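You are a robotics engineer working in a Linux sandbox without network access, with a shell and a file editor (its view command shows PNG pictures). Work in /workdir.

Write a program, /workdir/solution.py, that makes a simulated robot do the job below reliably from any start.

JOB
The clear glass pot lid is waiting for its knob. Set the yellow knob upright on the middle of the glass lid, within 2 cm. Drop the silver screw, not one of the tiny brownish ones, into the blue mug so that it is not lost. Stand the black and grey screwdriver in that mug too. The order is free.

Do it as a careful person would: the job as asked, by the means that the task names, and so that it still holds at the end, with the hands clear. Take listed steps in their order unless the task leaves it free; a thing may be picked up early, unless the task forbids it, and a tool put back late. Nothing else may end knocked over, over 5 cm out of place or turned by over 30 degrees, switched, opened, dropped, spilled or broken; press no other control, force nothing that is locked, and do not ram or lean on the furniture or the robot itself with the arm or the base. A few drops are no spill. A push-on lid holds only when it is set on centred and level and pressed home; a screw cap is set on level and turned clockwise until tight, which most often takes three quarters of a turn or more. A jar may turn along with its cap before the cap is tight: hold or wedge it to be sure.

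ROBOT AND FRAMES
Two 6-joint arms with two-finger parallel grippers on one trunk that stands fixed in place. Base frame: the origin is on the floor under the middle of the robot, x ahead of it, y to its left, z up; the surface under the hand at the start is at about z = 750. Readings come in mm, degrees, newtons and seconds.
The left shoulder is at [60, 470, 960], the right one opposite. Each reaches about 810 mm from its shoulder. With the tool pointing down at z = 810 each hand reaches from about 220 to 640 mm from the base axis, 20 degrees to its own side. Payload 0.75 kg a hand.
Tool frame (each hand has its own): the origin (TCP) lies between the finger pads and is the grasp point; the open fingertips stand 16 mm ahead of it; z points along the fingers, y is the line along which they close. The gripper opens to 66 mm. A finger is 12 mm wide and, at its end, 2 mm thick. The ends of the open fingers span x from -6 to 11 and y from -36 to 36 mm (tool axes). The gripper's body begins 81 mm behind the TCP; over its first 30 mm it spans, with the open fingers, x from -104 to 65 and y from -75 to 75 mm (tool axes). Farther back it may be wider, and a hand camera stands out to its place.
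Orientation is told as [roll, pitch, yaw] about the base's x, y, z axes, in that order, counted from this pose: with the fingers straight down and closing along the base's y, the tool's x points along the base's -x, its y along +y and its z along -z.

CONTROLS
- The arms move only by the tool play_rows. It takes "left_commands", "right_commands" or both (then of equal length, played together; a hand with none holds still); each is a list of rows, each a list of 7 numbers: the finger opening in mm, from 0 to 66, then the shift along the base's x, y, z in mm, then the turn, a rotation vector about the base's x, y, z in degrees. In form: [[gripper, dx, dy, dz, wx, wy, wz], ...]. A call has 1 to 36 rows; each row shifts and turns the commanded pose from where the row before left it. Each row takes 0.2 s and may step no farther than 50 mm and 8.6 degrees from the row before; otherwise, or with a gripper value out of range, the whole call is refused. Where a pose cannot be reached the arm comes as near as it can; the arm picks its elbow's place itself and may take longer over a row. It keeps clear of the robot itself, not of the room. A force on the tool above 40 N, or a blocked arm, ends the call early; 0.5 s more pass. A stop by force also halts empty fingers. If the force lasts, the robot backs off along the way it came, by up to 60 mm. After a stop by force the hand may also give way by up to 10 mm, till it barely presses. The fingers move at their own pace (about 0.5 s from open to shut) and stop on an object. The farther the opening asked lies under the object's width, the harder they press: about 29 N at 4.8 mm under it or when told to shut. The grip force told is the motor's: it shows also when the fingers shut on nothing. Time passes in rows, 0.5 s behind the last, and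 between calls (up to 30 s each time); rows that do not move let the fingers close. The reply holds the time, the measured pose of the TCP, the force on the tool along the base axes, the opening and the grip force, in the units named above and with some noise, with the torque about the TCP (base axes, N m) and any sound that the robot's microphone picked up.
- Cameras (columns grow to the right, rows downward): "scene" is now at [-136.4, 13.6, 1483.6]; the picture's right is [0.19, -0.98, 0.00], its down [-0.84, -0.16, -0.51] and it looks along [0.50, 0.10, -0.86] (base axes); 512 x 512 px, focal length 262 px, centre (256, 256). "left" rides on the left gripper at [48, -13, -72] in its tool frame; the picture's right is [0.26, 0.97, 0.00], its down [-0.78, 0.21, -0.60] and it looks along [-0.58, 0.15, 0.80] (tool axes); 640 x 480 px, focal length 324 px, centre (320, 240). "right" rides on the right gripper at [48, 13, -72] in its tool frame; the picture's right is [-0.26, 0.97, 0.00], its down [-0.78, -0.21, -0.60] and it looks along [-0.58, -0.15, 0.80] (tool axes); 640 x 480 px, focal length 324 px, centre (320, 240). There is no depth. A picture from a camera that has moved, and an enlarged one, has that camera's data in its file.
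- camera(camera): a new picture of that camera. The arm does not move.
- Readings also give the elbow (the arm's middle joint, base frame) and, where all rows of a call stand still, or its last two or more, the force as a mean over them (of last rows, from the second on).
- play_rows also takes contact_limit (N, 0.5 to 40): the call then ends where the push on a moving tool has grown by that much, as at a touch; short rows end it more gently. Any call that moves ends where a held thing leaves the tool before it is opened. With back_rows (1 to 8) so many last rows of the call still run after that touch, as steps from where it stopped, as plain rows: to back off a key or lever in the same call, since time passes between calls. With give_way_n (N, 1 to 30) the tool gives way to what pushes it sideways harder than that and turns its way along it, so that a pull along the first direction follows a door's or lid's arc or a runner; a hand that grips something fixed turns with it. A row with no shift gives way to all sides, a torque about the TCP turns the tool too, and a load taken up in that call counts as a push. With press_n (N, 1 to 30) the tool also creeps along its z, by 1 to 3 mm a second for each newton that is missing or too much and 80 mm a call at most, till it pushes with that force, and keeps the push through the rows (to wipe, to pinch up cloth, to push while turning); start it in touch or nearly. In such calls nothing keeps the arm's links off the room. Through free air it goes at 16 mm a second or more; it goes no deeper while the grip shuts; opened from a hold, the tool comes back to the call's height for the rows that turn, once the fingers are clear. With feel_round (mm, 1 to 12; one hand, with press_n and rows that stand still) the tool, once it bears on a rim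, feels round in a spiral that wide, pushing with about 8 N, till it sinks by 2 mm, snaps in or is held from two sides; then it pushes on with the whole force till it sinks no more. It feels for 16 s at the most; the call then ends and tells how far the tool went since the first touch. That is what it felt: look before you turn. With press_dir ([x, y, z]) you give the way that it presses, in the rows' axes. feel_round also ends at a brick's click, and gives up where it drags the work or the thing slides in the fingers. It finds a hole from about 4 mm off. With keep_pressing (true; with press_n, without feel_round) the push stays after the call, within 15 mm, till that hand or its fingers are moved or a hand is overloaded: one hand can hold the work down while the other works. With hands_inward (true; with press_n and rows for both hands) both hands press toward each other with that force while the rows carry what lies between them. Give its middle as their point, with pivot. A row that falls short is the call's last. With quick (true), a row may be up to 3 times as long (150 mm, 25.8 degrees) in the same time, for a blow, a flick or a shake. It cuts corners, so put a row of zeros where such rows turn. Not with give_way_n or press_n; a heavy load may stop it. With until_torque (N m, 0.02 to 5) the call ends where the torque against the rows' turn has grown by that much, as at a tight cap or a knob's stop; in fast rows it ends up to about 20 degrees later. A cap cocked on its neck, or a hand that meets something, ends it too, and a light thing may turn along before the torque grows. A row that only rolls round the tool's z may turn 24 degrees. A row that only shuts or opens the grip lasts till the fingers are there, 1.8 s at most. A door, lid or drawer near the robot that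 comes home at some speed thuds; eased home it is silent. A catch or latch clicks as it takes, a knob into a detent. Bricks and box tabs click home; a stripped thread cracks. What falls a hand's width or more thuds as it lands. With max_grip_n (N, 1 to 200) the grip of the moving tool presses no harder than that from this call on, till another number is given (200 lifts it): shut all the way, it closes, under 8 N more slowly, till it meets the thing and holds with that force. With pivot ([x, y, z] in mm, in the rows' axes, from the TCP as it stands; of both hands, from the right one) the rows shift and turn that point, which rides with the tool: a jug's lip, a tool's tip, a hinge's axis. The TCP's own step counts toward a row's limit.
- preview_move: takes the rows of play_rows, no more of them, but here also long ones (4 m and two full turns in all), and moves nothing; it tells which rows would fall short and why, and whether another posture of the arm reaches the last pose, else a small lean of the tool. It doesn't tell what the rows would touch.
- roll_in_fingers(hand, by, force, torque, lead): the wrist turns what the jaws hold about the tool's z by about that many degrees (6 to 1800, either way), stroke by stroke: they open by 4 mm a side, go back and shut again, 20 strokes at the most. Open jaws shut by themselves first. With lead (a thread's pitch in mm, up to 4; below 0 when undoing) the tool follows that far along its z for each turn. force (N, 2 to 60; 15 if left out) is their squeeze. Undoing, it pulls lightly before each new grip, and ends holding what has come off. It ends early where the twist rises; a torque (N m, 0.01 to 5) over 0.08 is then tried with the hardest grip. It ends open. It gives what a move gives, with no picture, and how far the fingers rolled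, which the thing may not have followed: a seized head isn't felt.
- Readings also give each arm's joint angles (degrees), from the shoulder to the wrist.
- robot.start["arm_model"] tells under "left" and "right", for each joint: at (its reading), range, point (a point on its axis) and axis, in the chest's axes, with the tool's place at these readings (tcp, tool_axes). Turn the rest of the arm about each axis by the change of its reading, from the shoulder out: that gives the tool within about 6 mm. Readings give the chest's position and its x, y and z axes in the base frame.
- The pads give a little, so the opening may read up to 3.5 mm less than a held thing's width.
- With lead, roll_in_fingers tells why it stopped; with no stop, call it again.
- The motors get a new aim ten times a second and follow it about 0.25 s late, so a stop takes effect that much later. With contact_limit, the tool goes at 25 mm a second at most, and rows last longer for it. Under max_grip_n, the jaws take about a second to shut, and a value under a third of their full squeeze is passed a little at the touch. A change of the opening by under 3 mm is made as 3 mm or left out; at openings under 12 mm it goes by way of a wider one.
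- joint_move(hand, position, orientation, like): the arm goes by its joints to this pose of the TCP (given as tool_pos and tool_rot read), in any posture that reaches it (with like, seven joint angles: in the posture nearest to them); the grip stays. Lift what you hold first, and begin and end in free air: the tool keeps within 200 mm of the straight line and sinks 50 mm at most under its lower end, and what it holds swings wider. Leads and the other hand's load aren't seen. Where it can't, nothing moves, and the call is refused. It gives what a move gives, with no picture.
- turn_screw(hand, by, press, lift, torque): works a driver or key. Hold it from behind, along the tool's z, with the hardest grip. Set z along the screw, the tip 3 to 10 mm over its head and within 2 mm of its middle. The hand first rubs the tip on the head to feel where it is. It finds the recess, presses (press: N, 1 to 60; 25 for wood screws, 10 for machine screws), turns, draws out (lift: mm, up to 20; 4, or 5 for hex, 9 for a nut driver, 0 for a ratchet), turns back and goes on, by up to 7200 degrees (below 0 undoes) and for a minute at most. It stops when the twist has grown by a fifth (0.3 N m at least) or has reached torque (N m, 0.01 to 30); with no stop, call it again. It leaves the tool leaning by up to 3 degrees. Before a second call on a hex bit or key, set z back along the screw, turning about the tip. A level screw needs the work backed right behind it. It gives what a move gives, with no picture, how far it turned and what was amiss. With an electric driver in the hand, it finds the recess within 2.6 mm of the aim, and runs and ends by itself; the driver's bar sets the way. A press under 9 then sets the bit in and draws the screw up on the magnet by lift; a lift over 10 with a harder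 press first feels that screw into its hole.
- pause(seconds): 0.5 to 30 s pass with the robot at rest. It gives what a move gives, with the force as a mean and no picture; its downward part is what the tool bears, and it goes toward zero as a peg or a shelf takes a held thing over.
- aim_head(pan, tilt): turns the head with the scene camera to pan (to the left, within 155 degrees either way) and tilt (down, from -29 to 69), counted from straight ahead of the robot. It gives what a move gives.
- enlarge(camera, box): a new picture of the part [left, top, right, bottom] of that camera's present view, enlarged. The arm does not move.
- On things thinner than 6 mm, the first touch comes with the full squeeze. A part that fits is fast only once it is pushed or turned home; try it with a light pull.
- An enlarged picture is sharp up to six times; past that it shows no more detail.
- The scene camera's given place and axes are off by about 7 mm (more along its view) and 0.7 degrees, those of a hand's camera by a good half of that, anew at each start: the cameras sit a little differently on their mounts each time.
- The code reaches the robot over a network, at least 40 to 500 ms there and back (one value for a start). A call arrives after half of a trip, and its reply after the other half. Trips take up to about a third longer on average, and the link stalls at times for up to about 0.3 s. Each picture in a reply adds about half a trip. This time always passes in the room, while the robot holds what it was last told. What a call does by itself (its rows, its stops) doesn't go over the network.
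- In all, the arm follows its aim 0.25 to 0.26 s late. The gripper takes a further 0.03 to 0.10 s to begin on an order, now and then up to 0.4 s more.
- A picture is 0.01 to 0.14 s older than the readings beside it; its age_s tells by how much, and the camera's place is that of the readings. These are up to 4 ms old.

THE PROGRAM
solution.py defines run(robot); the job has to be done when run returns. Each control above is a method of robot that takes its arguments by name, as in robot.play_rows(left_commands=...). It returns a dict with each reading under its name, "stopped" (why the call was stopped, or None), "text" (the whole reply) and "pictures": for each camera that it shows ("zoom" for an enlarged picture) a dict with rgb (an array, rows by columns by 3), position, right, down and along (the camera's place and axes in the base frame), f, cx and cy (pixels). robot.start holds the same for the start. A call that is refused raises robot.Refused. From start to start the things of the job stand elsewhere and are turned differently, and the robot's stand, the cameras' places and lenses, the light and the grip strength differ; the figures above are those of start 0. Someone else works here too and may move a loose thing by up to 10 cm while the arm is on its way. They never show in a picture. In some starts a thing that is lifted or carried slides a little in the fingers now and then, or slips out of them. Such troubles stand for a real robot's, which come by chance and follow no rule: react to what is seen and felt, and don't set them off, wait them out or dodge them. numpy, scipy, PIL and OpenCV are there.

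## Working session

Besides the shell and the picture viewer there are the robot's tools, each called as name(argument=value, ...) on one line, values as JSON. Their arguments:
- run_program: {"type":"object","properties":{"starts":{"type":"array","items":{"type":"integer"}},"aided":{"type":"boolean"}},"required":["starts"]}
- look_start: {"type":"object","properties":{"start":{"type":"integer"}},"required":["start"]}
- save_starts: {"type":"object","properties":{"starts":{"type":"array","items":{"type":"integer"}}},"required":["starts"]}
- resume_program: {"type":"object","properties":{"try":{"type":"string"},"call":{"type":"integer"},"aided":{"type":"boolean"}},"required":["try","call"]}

Start 0 reads:
clock: 0.0
left_tool_pos: [368.6, 198.2, 1030.9]
left_tool_rot: [0.5, 0.5, -0.1]
left_force: [1.0, 0.0, 1.1]
left_torque: [0.03, 0.02, -0.02]
left_width: 66.1
left_gripper_force: 0.0
left_joint angles: [41.4, 10.7, 0.0, 81.9, 0.0, 88.2, 41.3]
left_elbow: [145.9, 394.9, 1243.9]
right_tool_pos: [346.7, -70.5, 1029.5]
right_tool_rot: [-0.7, 0.5, 0.1]
right_force: [0.3, -0.6, -0.9]
right_torque: [0.02, -0.03, -0.01]
right_width: 66.1
right_gripper_force: 0.0
right_joint angles: [54.3, 28.9, 0.0, 54.4, 0.0, 97.6, 54.2]
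right_elbow: [175.0, -310.0, 1193.9]
chest position: [-0.2, -0.0, 960.1]
chest axes: [[1.0, 0.0, 0.0], [0.0, 1.0, 0.0], [0.0, 0.0, 1.0]]
head pan, tilt: [10.9, 59.1]
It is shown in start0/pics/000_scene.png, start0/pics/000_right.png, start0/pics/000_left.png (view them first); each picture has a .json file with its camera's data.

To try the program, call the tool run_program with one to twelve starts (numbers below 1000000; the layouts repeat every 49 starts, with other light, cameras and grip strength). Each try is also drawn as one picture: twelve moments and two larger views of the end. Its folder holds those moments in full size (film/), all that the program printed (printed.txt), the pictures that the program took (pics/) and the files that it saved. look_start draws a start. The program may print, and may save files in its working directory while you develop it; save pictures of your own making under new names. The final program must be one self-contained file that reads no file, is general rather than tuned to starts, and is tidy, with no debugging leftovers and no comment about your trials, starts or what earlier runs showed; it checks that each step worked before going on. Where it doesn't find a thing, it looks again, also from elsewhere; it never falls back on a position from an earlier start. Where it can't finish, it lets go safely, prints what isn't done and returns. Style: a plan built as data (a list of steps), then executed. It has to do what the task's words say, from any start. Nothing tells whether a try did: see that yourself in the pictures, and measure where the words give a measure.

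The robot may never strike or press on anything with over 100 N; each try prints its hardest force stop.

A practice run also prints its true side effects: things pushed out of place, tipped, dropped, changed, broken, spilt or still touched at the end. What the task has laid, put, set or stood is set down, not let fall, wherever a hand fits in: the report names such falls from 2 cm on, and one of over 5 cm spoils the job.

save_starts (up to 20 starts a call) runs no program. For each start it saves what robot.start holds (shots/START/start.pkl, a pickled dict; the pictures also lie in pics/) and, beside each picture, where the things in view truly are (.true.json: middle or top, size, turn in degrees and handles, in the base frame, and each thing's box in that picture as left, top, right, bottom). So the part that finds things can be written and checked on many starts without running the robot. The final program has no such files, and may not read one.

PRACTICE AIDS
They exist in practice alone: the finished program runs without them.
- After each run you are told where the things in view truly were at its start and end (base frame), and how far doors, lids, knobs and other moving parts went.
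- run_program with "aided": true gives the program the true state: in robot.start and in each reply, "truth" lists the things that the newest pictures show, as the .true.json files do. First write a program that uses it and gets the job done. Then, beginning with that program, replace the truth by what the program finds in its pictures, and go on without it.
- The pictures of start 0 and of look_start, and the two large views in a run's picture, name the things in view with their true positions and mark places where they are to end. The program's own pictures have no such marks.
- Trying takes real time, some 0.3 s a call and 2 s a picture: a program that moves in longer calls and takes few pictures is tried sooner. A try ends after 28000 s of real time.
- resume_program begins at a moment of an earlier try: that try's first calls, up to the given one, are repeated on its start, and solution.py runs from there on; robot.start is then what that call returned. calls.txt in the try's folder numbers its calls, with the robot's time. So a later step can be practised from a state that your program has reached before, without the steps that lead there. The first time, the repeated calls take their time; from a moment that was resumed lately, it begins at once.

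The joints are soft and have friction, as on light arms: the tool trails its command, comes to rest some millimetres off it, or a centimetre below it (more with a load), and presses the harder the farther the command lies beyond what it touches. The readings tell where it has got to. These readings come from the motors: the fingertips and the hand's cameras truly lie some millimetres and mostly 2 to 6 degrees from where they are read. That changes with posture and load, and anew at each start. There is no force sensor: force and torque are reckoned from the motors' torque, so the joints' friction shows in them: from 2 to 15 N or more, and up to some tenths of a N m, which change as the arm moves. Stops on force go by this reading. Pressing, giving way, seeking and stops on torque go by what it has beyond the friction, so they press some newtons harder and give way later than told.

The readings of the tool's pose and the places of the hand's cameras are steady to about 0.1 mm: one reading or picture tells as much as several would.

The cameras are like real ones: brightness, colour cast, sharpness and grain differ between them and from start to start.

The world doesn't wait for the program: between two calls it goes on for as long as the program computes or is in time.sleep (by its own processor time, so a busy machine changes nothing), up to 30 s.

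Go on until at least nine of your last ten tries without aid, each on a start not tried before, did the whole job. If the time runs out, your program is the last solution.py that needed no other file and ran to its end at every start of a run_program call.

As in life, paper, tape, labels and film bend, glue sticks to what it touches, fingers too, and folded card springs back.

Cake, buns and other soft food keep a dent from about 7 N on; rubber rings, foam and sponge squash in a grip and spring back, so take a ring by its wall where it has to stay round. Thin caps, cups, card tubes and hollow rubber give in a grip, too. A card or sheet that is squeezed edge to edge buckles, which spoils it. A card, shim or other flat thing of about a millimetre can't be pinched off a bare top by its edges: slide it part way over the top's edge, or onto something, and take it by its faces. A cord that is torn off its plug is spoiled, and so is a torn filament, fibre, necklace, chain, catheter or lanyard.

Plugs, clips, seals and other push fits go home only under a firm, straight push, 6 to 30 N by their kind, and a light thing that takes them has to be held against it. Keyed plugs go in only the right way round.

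```bash
cd /workdir; ls -laR . | head -50; cat start0/pics/*.json; nproc; free -g; python3 -c "import sys, numpy, scipy, cv2, PIL; print(sys.version, numpy.__version__, scipy.__version__, cv2.__version__, PIL.__version__)"; pip list 2>/dev/null
```

```text
.:
total 16
drwxr-xr-x  4 agent agent 4096 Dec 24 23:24 .
drwxr-xr-x 22 root  root  4096 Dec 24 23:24 ..
drwxr-xr-x  2 agent agent 4096 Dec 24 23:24 pics
drwxr-xr-x  3 agent agent 4096 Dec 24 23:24 start0

./pics:
total 8
drwxr-xr-x 2 agent agent 4096 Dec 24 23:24 .
drwxr-xr-x 4 agent agent 4096 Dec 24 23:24 ..

./start0:
total 12
drwxr-xr-x 3 agent agent 4096 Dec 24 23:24 .
drwxr-xr-x 4 agent agent 4096 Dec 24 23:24 ..
drwxr-xr-x 2 agent agent 4096 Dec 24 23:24 pics

./start0/pics:
total 1140
drwxr-xr-x 2 agent agent   4096 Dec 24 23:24 .
drwxr-xr-x 3 agent agent   4096 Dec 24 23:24 ..
-rw-r--r-- 1 agent agent    191 Jan  1  1970 000_left.json
-rw-r--r-- 1 agent agent 448533 Jan  1  1970 000_left.png
-rw-r--r-- 1 agent agent    194 Jan  1  1970 000_right.json
-rw-r--r-- 1 agent agent 396399 Jan  1  1970 000_right.png
-rw-r--r-- 1 agent agent    196 Jan  1  1970 000_scene.json
-rw-r--r-- 1 agent agent 297335 Jan  1  1970 000_scene.png
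{"position": [321.1, 185.8, 1103.9], "right": [-0.256, 0.9666, 0.0115], "down": [0.7814, 0.2, 0.5911], "along": [0.569, 0.1604, -0.8065], "f": 324.3, "cx": 320.0, "cy": 240.0, "age_s": 0.015}{"position": [298.9, -56.9, 1102.4], "right": [0.2535, 0.9673, -0.0129], "down": [0.7815, -0.197, 0.5919], "along": [0.57, -0.1601, -0.8059], "f": 324.3, "cx": 320.0, "cy": 240.0, "age_s": 0.02}{"position": [-136.4, 13.6, 1483.6], "right": [0.1894, -0.9819, 0.0], "down": [-0.8426, -0.1625, -0.5135], "along": [0.5042, 0.0973, -0.8581], "f": 262.1, "cx": 256.0, "cy": 256.0, "age_s": 0.025}2
               total        used        free      shared  buff/cache   available
Mem:               3           0           3           0           0           3
Swap:              0           0           0
3.13.15 (main, Aug  5 2026, 12:25:43) [GCC 15.3.0] 2.3.5 1.16.1 4.12.0 12.3.0
```

View /workdir/start0/pics/000_scene.png

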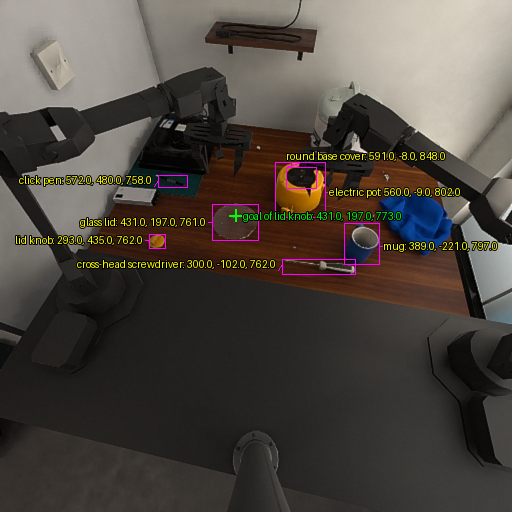

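View /workdir/start0/pics/000_right.png

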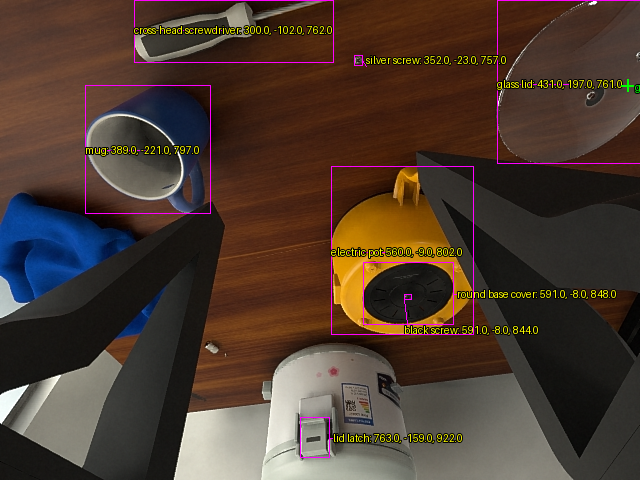

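View /workdir/start0/pics/000_left.png

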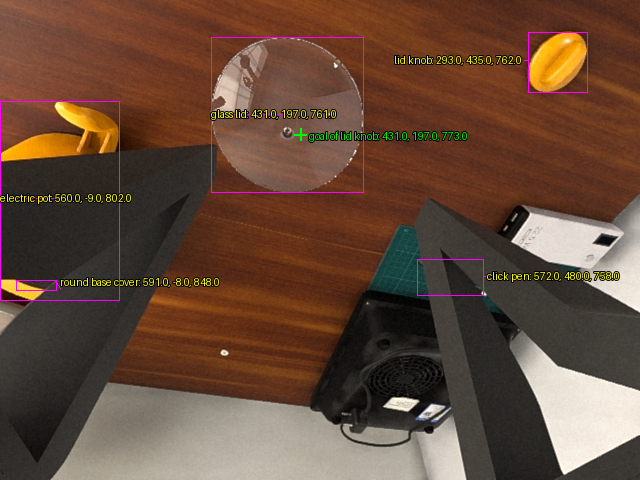

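save_starts(starts=[0,1,2,3,4,5,6,7,8,9,10,11,12,13,14,15,16,17,18,19])

```text
shots/0: start.pkl, pics/000_scene.true.json, pics/000_right.true.json, pics/000_left.true.json
shots/1: start.pkl, pics/000_scene.true.json, pics/000_right.true.json, pics/000_left.true.json
shots/2: start.pkl, pics/000_scene.true.json, pics/000_right.true.json, pics/000_left.true.json
shots/3: start.pkl, pics/000_scene.true.json, pics/000_right.true.json, pics/000_left.true.json
shots/4: start.pkl, pics/000_scene.true.json, pics/000_right.true.json, pics/000_left.true.json
shots/5: start.pkl, pics/000_scene.true.json, pics/000_right.true.json, pics/000_left.true.json
shots/6: start.pkl, pics/000_scene.true.json, pics/000_right.true.json, pics/000_left.true.json
shots/7: start.pkl, pics/000_scene.true.json, pics/000_right.true.json, pics/000_left.true.json
shots/8: start.pkl, pics/000_scene.true.json, pics/000_right.true.json, pics/000_left.true.json
shots/9: start.pkl, pics/000_scene.true.json, pics/000_right.true.json, pics/000_left.true.json
shots/10: start.pkl, pics/000_scene.true.json, pics/000_right.true.json, pics/000_left.true.json
shots/11: start.pkl, pics/000_scene.true.json, pics/000_right.true.json, pics/000_left.true.json
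shots/12: start.pkl, pics/000_scene.true.json, pics/000_right.true.json, pics/000_left.true.json
shots/13: start.pkl, pics/000_scene.true.json, pics/000_right.true.json, pics/000_left.true.json
shots/14: start.pkl, pics/000_scene.true.json, pics/000_right.true.json, pics/000_left.true.json
shots/15: start.pkl, pics/000_scene.true.json, pics/000_right.true.json, pics/000_left.true.json
shots/16: start.pkl, pics/000_scene.true.json, pics/000_right.true.json, pics/000_left.true.json
shots/17: start.pkl, pics/000_scene.true.json, pics/000_right.true.json, pics/000_left.true.json
shots/18: start.pkl, pics/000_scene.true.json, pics/000_right.true.json, pics/000_left.true.json
shots/19: start.pkl, pics/000_scene.true.json, pics/000_right.true.json, pics/000_left.true.json
```

look_start(start=1)

```text
clock: 0.0
left_tool_pos: [319.5, 269.6, 1118.1]
left_tool_rot: [0.3, 0.6, -0.2]
left_force: [-0.4, -0.5, -0.5]
left_torque: [0.0, -0.05, 0.01]
left_width: 66.1
left_gripper_force: 0.1
left_joint angles: [37.6, -4.7, 0.0, 84.3, 0.1, 101.0, 37.4]
left_elbow: [88.0, 449.0, 1264.2]
right_tool_pos: [344.7, -81.1, 1030.0]
right_tool_rot: [-0.6, 0.4, 0.0]
right_force: [0.5, -1.6, 0.2]
right_torque: [0.0, 0.01, 0.01]
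right_width: 66.1
right_gripper_force: 0.1
right_joint angles: [53.8, 26.2, 0.0, 58.7, 0.0, 95.9, 53.8]
right_elbow: [169.8, -320.0, 1203.0]
chest position: [-0.1, -0.0, 959.8]
chest axes: [[1.0, 0.0, 0.0], [0.0, 1.0, 0.0], [0.0, 0.0, 1.0]]
head pan, tilt: [-5.0, 61.3]
pictures: runs/002_start1/pics/000_scene.png, runs/002_start1/pics/000_right.png, runs/002_start1/pics/000_left.png
```

```bash
cd /workdir; ls shots/0 shots/0/pics; cat shots/0/pics/000_scene.true.json; echo; cat shots/0/pics/000_right.true.json; echo; python3 -c "
import pickle
d=pickle.load(open('shots/0/start.pkl','rb'))
for k,v in d.items():
    if k=='pictures':
        for c,p in v.items(): print(c,{a:(b if a!='rgb' else b.shape) for a,b in p.items()})
    else: print(k,repr(v))
"
```

```text
shots/0:
pics
start.pkl

shots/0/pics:
000_left.json
000_left.png
000_left.true.json
000_right.json
000_right.png
000_right.true.json
000_scene.json
000_scene.png
000_scene.true.json
{"time_s": 0.0, "things": [{"name": "lid knob", "centre": [293.0, 435.0, 762.0], "size": [49.0, 52.0, 24.0], "yaw": 167.0, "tilt": 0, "foot_top_z": [750.0, 773.0], "box": [149, 234, 165, 248]}, {"name": "glass lid", "centre": [431.0, 197.0, 761.0], "size": [157.0, 161.0, 22.0], "yaw": -88.0, "tilt": 0, "foot_top_z": [750.0, 772.0], "box": [212, 204, 258, 240]}, {"name": "silver screw", "centre": [352.0, -23.0, 757.0], "size": [8.0, 8.0, 15.0], "yaw": -56.0, "tilt": 0, "foot_top_z": [750.0, 765.0]}, {"name": "mug", "centre": [389.0, -221.0, 797.0], "size": [116.0, 78.0, 95.0], "yaw": 7.0, "tilt": 0, "foot_top_z": [750.0, 845.0], "handles": [[442.0, -214.0, 805.0]], "box": [344, 223, 379, 264]}, {"name": "cross-head screwdriver", "centre": [300.0, -102.0, 762.0], "size": [28.0, 28.0, 225.0], "yaw": 0.0, "tilt": 88, "foot_top_z": [745.0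, 779.0], "box": [282, 259, 355, 274]}, {"name": "round base cover", "centre": [591.0, -8.0, 848.0], "size": [102.0, 104.0, 3.0], "yaw": -90.0, "tilt": 180, "foot_top_z": [846.0, 849.0], "box": [286, 167, 316, 188]}, {"name": "black screw", "centre": [591.0, -8.0, 844.0], "size": [8.0, 8.0, 15.0], "yaw": -90.0, "tilt": 0, "foot_top_z": [837.0, 852.0]}, {"name": "electric pot", "centre": [560.0, -9.0, 802.0], "size": [173.0, 231.0, 104.0], "yaw": -90.0, "tilt": 180, "foot_top_z": [750.0, 854.0], "box": [275, 162, 325, 217]}, {"name": "click pen", "centre": [572.0, 480.0, 758.0], "size": [129.0, 14.0, 11.0], "yaw": -104.0, "tilt": 0, "foot_top_z": [752.0, 764.0], "box": [158, 175, 187, 187]}, {"name": "lid latch", "centre": [763.0, -159.0, 922.0], "handles": [[754.0, -160.0, 906.0]], "moves": "turns", "axis": [-0.07, 1.0, 0.0], "pivot": [770.0, -159.0, 938.0], "now": -0.0, "shut_open": [0.0, 60.0]}]}
{"time_s": 0.0, "things": [{"name": "lid knob", "centre": [293.0, 435.0, 762.0], "size": [49.0, 52.0, 24.0], "yaw": 167.0, "tilt": 0, "foot_top_z": [750.0, 773.0]}, {"name": "glass lid", "centre": [431.0, 197.0, 761.0], "size": [157.0, 161.0, 22.0], "yaw": -88.0, "tilt": 0, "foot_top_z": [750.0, 772.0], "box": [497, 0, 640, 163]}, {"name": "silver screw", "centre": [352.0, -23.0, 757.0], "size": [8.0, 8.0, 15.0], "yaw": -56.0, "tilt": 0, "foot_top_z": [750.0, 765.0], "box": [354, 55, 362, 65]}, {"name": "mug", "centre": [389.0, -221.0, 797.0], "size": [116.0, 78.0, 95.0], "yaw": 7.0, "tilt": 0, "foot_top_z": [750.0, 845.0], "handles": [[442.0, -214.0, 805.0]], "box": [85, 85, 210, 213]}, {"name": "cross-head screwdriver", "centre": [300.0, -102.0, 762.0], "size": [28.0, 28.0, 225.0], "yaw": 0.0, "tilt": 88, "foot_top_z": [745.0, 779.0], "box": [134, 0, 333, 62]}, {"name": "round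 base cover", "centre": [591.0, -8.0, 848.0], "size": [102.0, 104.0, 3.0], "yaw": -90.0, "tilt": 180, "foot_top_z": [846.0, 849.0], "box": [363, 262, 453, 324]}, {"name": "black screw", "centre": [591.0, -8.0, 844.0], "size": [8.0, 8.0, 15.0], "yaw": -90.0, "tilt": 0, "foot_top_z": [837.0, 852.0], "box": [404, 294, 411, 299]}, {"name": "electric pot", "centre": [560.0, -9.0, 802.0], "size": [173.0, 231.0, 104.0], "yaw": -90.0, "tilt": 180, "foot_top_z": [750.0, 854.0], "box": [331, 166, 473, 334]}, {"name": "click pen", "centre": [572.0, 480.0, 758.0], "size": [129.0, 14.0, 11.0], "yaw": -104.0, "tilt": 0, "foot_top_z": [752.0, 764.0]}, {"name": "lid latch", "centre": [763.0, -159.0, 922.0], "handles": [[754.0, -160.0, 906.0]], "moves": "turns", "axis": [-0.07, 1.0, 0.0], "pivot": [770.0, -159.0, 938.0], "now": -0.0, "shut_open": [0.0, 60.0], "box": [300, 417, 329, 457]}]}
stopped None
text 'clock: 0.0\nleft_tool_pos: [368.6, 198.2, 1030.9]\nleft_tool_rot: [0.5, 0.5, -0.1]\nleft_force: [1.0, 0.0, 1.1]\nleft_torque: [0.03, 0.02, -0.02]\nleft_width: 66.1\nleft_gripper_force: 0.0\nleft_joint angles: [41.4, 10.7, 0.0, 81.9, 0.0, 88.2, 41.3]\nleft_elbow: [145.9, 394.9, 1243.9]\nright_tool_pos: [346.7, -70.5, 1029.5]\nright_tool_rot: [-0.7, 0.5, 0.1]\nright_force: [0.3, -0.6, -0.9]\nright_torque: [0.02, -0.03, -0.01]\nright_width: 66.1\nright_gripper_force: 0.0\nright_joint angles: [54.3, 28.9, 0.0, 54.4, 0.0, 97.6, 54.2]\nright_elbow: [175.0, -310.0, 1193.9]\nchest position: [-0.2, -0.0, 960.1]\nchest axes: [[1.0, 0.0, 0.0], [0.0, 1.0, 0.0], [0.0, 0.0, 1.0]]\nhead pan, tilt: [10.9, 59.1]'
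clock 0.0
left_tool_pos [368.6, 198.2, 1030.9]
left_tool_rot [0.5, 0.5, -0.1]
left_force [1.0, 0.0, 1.1]
left_torque [0.03, 0.02, -0.02]
left_width 66.1
left_gripper_force 0.0
left_joint angles [41.4, 10.7, 0.0, 81.9, 0.0, 88.2, 41.3]
left_elbow [145.9, 394.9, 1243.9]
right_tool_pos [346.7, -70.5, 1029.5]
right_tool_rot [-0.7, 0.5, 0.1]
right_force [0.3, -0.6, -0.9]
right_torque [0.02, -0.03, -0.01]
right_width 66.1
right_gripper_force 0.0
right_joint angles [54.3, 28.9, 0.0, 54.4, 0.0, 97.6, 54.2]
right_elbow [175.0, -310.0, 1193.9]
chest position [-0.2, -0.0, 960.1]
chest axes [[1.0, 0.0, 0.0], [0.0, 1.0, 0.0], [0.0, 0.0, 1.0]]
head pan, tilt [10.9, 59.1]
scene {'position': array([-136.4,   13.6, 1483.6]), 'right': array([ 0.1894, -0.9819,  0.    ]), 'down': array([-0.8426, -0.1625, -0.5135]), 'along': array([ 0.5042,  0.0973, -0.8581]), 'f': 262.1, 'cx': 256.0, 'cy': 256.0, 'age_s': 0.025, 'rgb': (512, 512, 3)}
right {'position': array([ 298.9,  -56.9, 1102.4]), 'right': array([ 0.2535,  0.9673, -0.0129]), 'down': array([ 0.7815, -0.197 ,  0.5919]), 'along': array([ 0.57  , -0.1601, -0.8059]), 'f': 324.3, 'cx': 320.0, 'cy': 240.0, 'age_s': 0.02, 'rgb': (480, 640, 3)}
left {'position': array([ 321.1,  185.8, 1103.9]), 'right': array([-0.256 ,  0.9666,  0.0115]), 'down': array([0.7814, 0.2   , 0.5911]), 'along': array([ 0.569 ,  0.1604, -0.8065]), 'f': 324.3, 'cx': 320.0, 'cy': 240.0, 'age_s': 0.015, 'rgb': (480, 640, 3)}
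arm_model {'left': {'at': [41.36, 10.66, 0.0, 81.85, 0.02, 88.21, 41.26], 'range': [[-175.0, 175.0], [-104.0, 70.0], [0.0, 0.0], [2.0, 178.0], [-175.0, 175.0], [-105.0, 126.0], [-175.0, 175.0]], 'point': [[60.0, 470.0, -48.0], [60.0, 470.0, 0.0], [60.0, 470.0, 0.0], [145.6, 394.7, 283.8], [295.5, 262.6, 275.1], [370.5, 196.6, 270.7], [369.5, 197.5, 166.0]], 'axis': [[0.0, 0.0, -1.0], [0.6608, 0.7505, 0.0], [0.0, 0.0, 0.0], [0.6608, 0.7505, 0.0], [-0.7498, 0.6602, 0.0437], [0.6608, 0.7505, -0.0003], [0.0096, -0.0081, 0.9999]], 'slides': [False, False, False, False, False, False, False], 'tcp': [368.7, 198.2, 71.0], 'tool_axes': [[-1.0, 0.0009, 0.0088], [0.001, 1.0, 0.0081], [-0.0088, 0.0081, -0.9999]]}, 'right': {'at': [54.33, 28.86, 0.0, 54.37, 0.01, 97.63, 54.2], 'range': [[-175.0, 175.0], [-104.0, 70.0], [0.0, 0.0], [2.0, 178.0], [-175.0, 175.0], [-105.0, 126.0], [-175.0, 175.0]], 'point': [[60.0, -470.0, -48.1], [60.0, -470.0, 0.0], [60.0, -470.0, 0.0], [174.9, -310.0, 234.0], [290.7, -148.6, 257.6], [348.6, -68.0, 269.3], [347.6, -69.2, 164.6]], 'axis': [[0.0, 0.0, 1.0], [-0.8124, 0.5831, 0.0], [0.0, 0.0, 0.0], [-0.8124, 0.5831, 0.0], [0.579, 0.8067, 0.1178], [-0.8124, 0.5831, 0.0001], [-0.0089, -0.0122, -0.9999]], 'slides': [False, False, False, False, False, False, False], 'tcp': [346.9, -70.4, 69.6], 'tool_axes': [[-1.0, -0.0014, 0.0081], [-0.0015, 0.9999, -0.0122], [-0.0081, -0.0122, -0.9999]]}}
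```

save_starts(starts=[20,21,22,23,24,25,26,27,28,29,30,31,32,33,34])

```text
shots/20: start.pkl, pics/000_scene.true.json, pics/000_right.true.json, pics/000_left.true.json
shots/21: start.pkl, pics/000_scene.true.json, pics/000_right.true.json, pics/000_left.true.json
shots/22: start.pkl, pics/000_scene.true.json, pics/000_right.true.json, pics/000_left.true.json
shots/23: start.pkl, pics/000_scene.true.json, pics/000_right.true.json, pics/000_left.true.json
shots/24: start.pkl, pics/000_scene.true.json, pics/000_right.true.json, pics/000_left.true.json
shots/25: start.pkl, pics/000_scene.true.json, pics/000_right.true.json, pics/000_left.true.json
shots/26: start.pkl, pics/000_scene.true.json, pics/000_right.true.json, pics/000_left.true.json
shots/27: start.pkl, pics/000_scene.true.json, pics/000_right.true.json, pics/000_left.true.json
shots/28: start.pkl, pics/000_scene.true.json, pics/000_right.true.json, pics/000_left.true.json
shots/29: start.pkl, pics/000_scene.true.json, pics/000_right.true.json, pics/000_left.true.json
shots/30: start.pkl, pics/000_scene.true.json, pics/000_right.true.json, pics/000_left.true.json
shots/31: start.pkl, pics/000_scene.true.json, pics/000_right.true.json, pics/000_left.true.json
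shots/32: start.pkl, pics/000_scene.true.json, pics/000_right.true.json, pics/000_left.true.json
shots/33: start.pkl, pics/000_scene.true.json, pics/000_right.true.json, pics/000_left.true.json
shots/34: start.pkl, pics/000_scene.true.json, pics/000_right.true.json, pics/000_left.true.json
```

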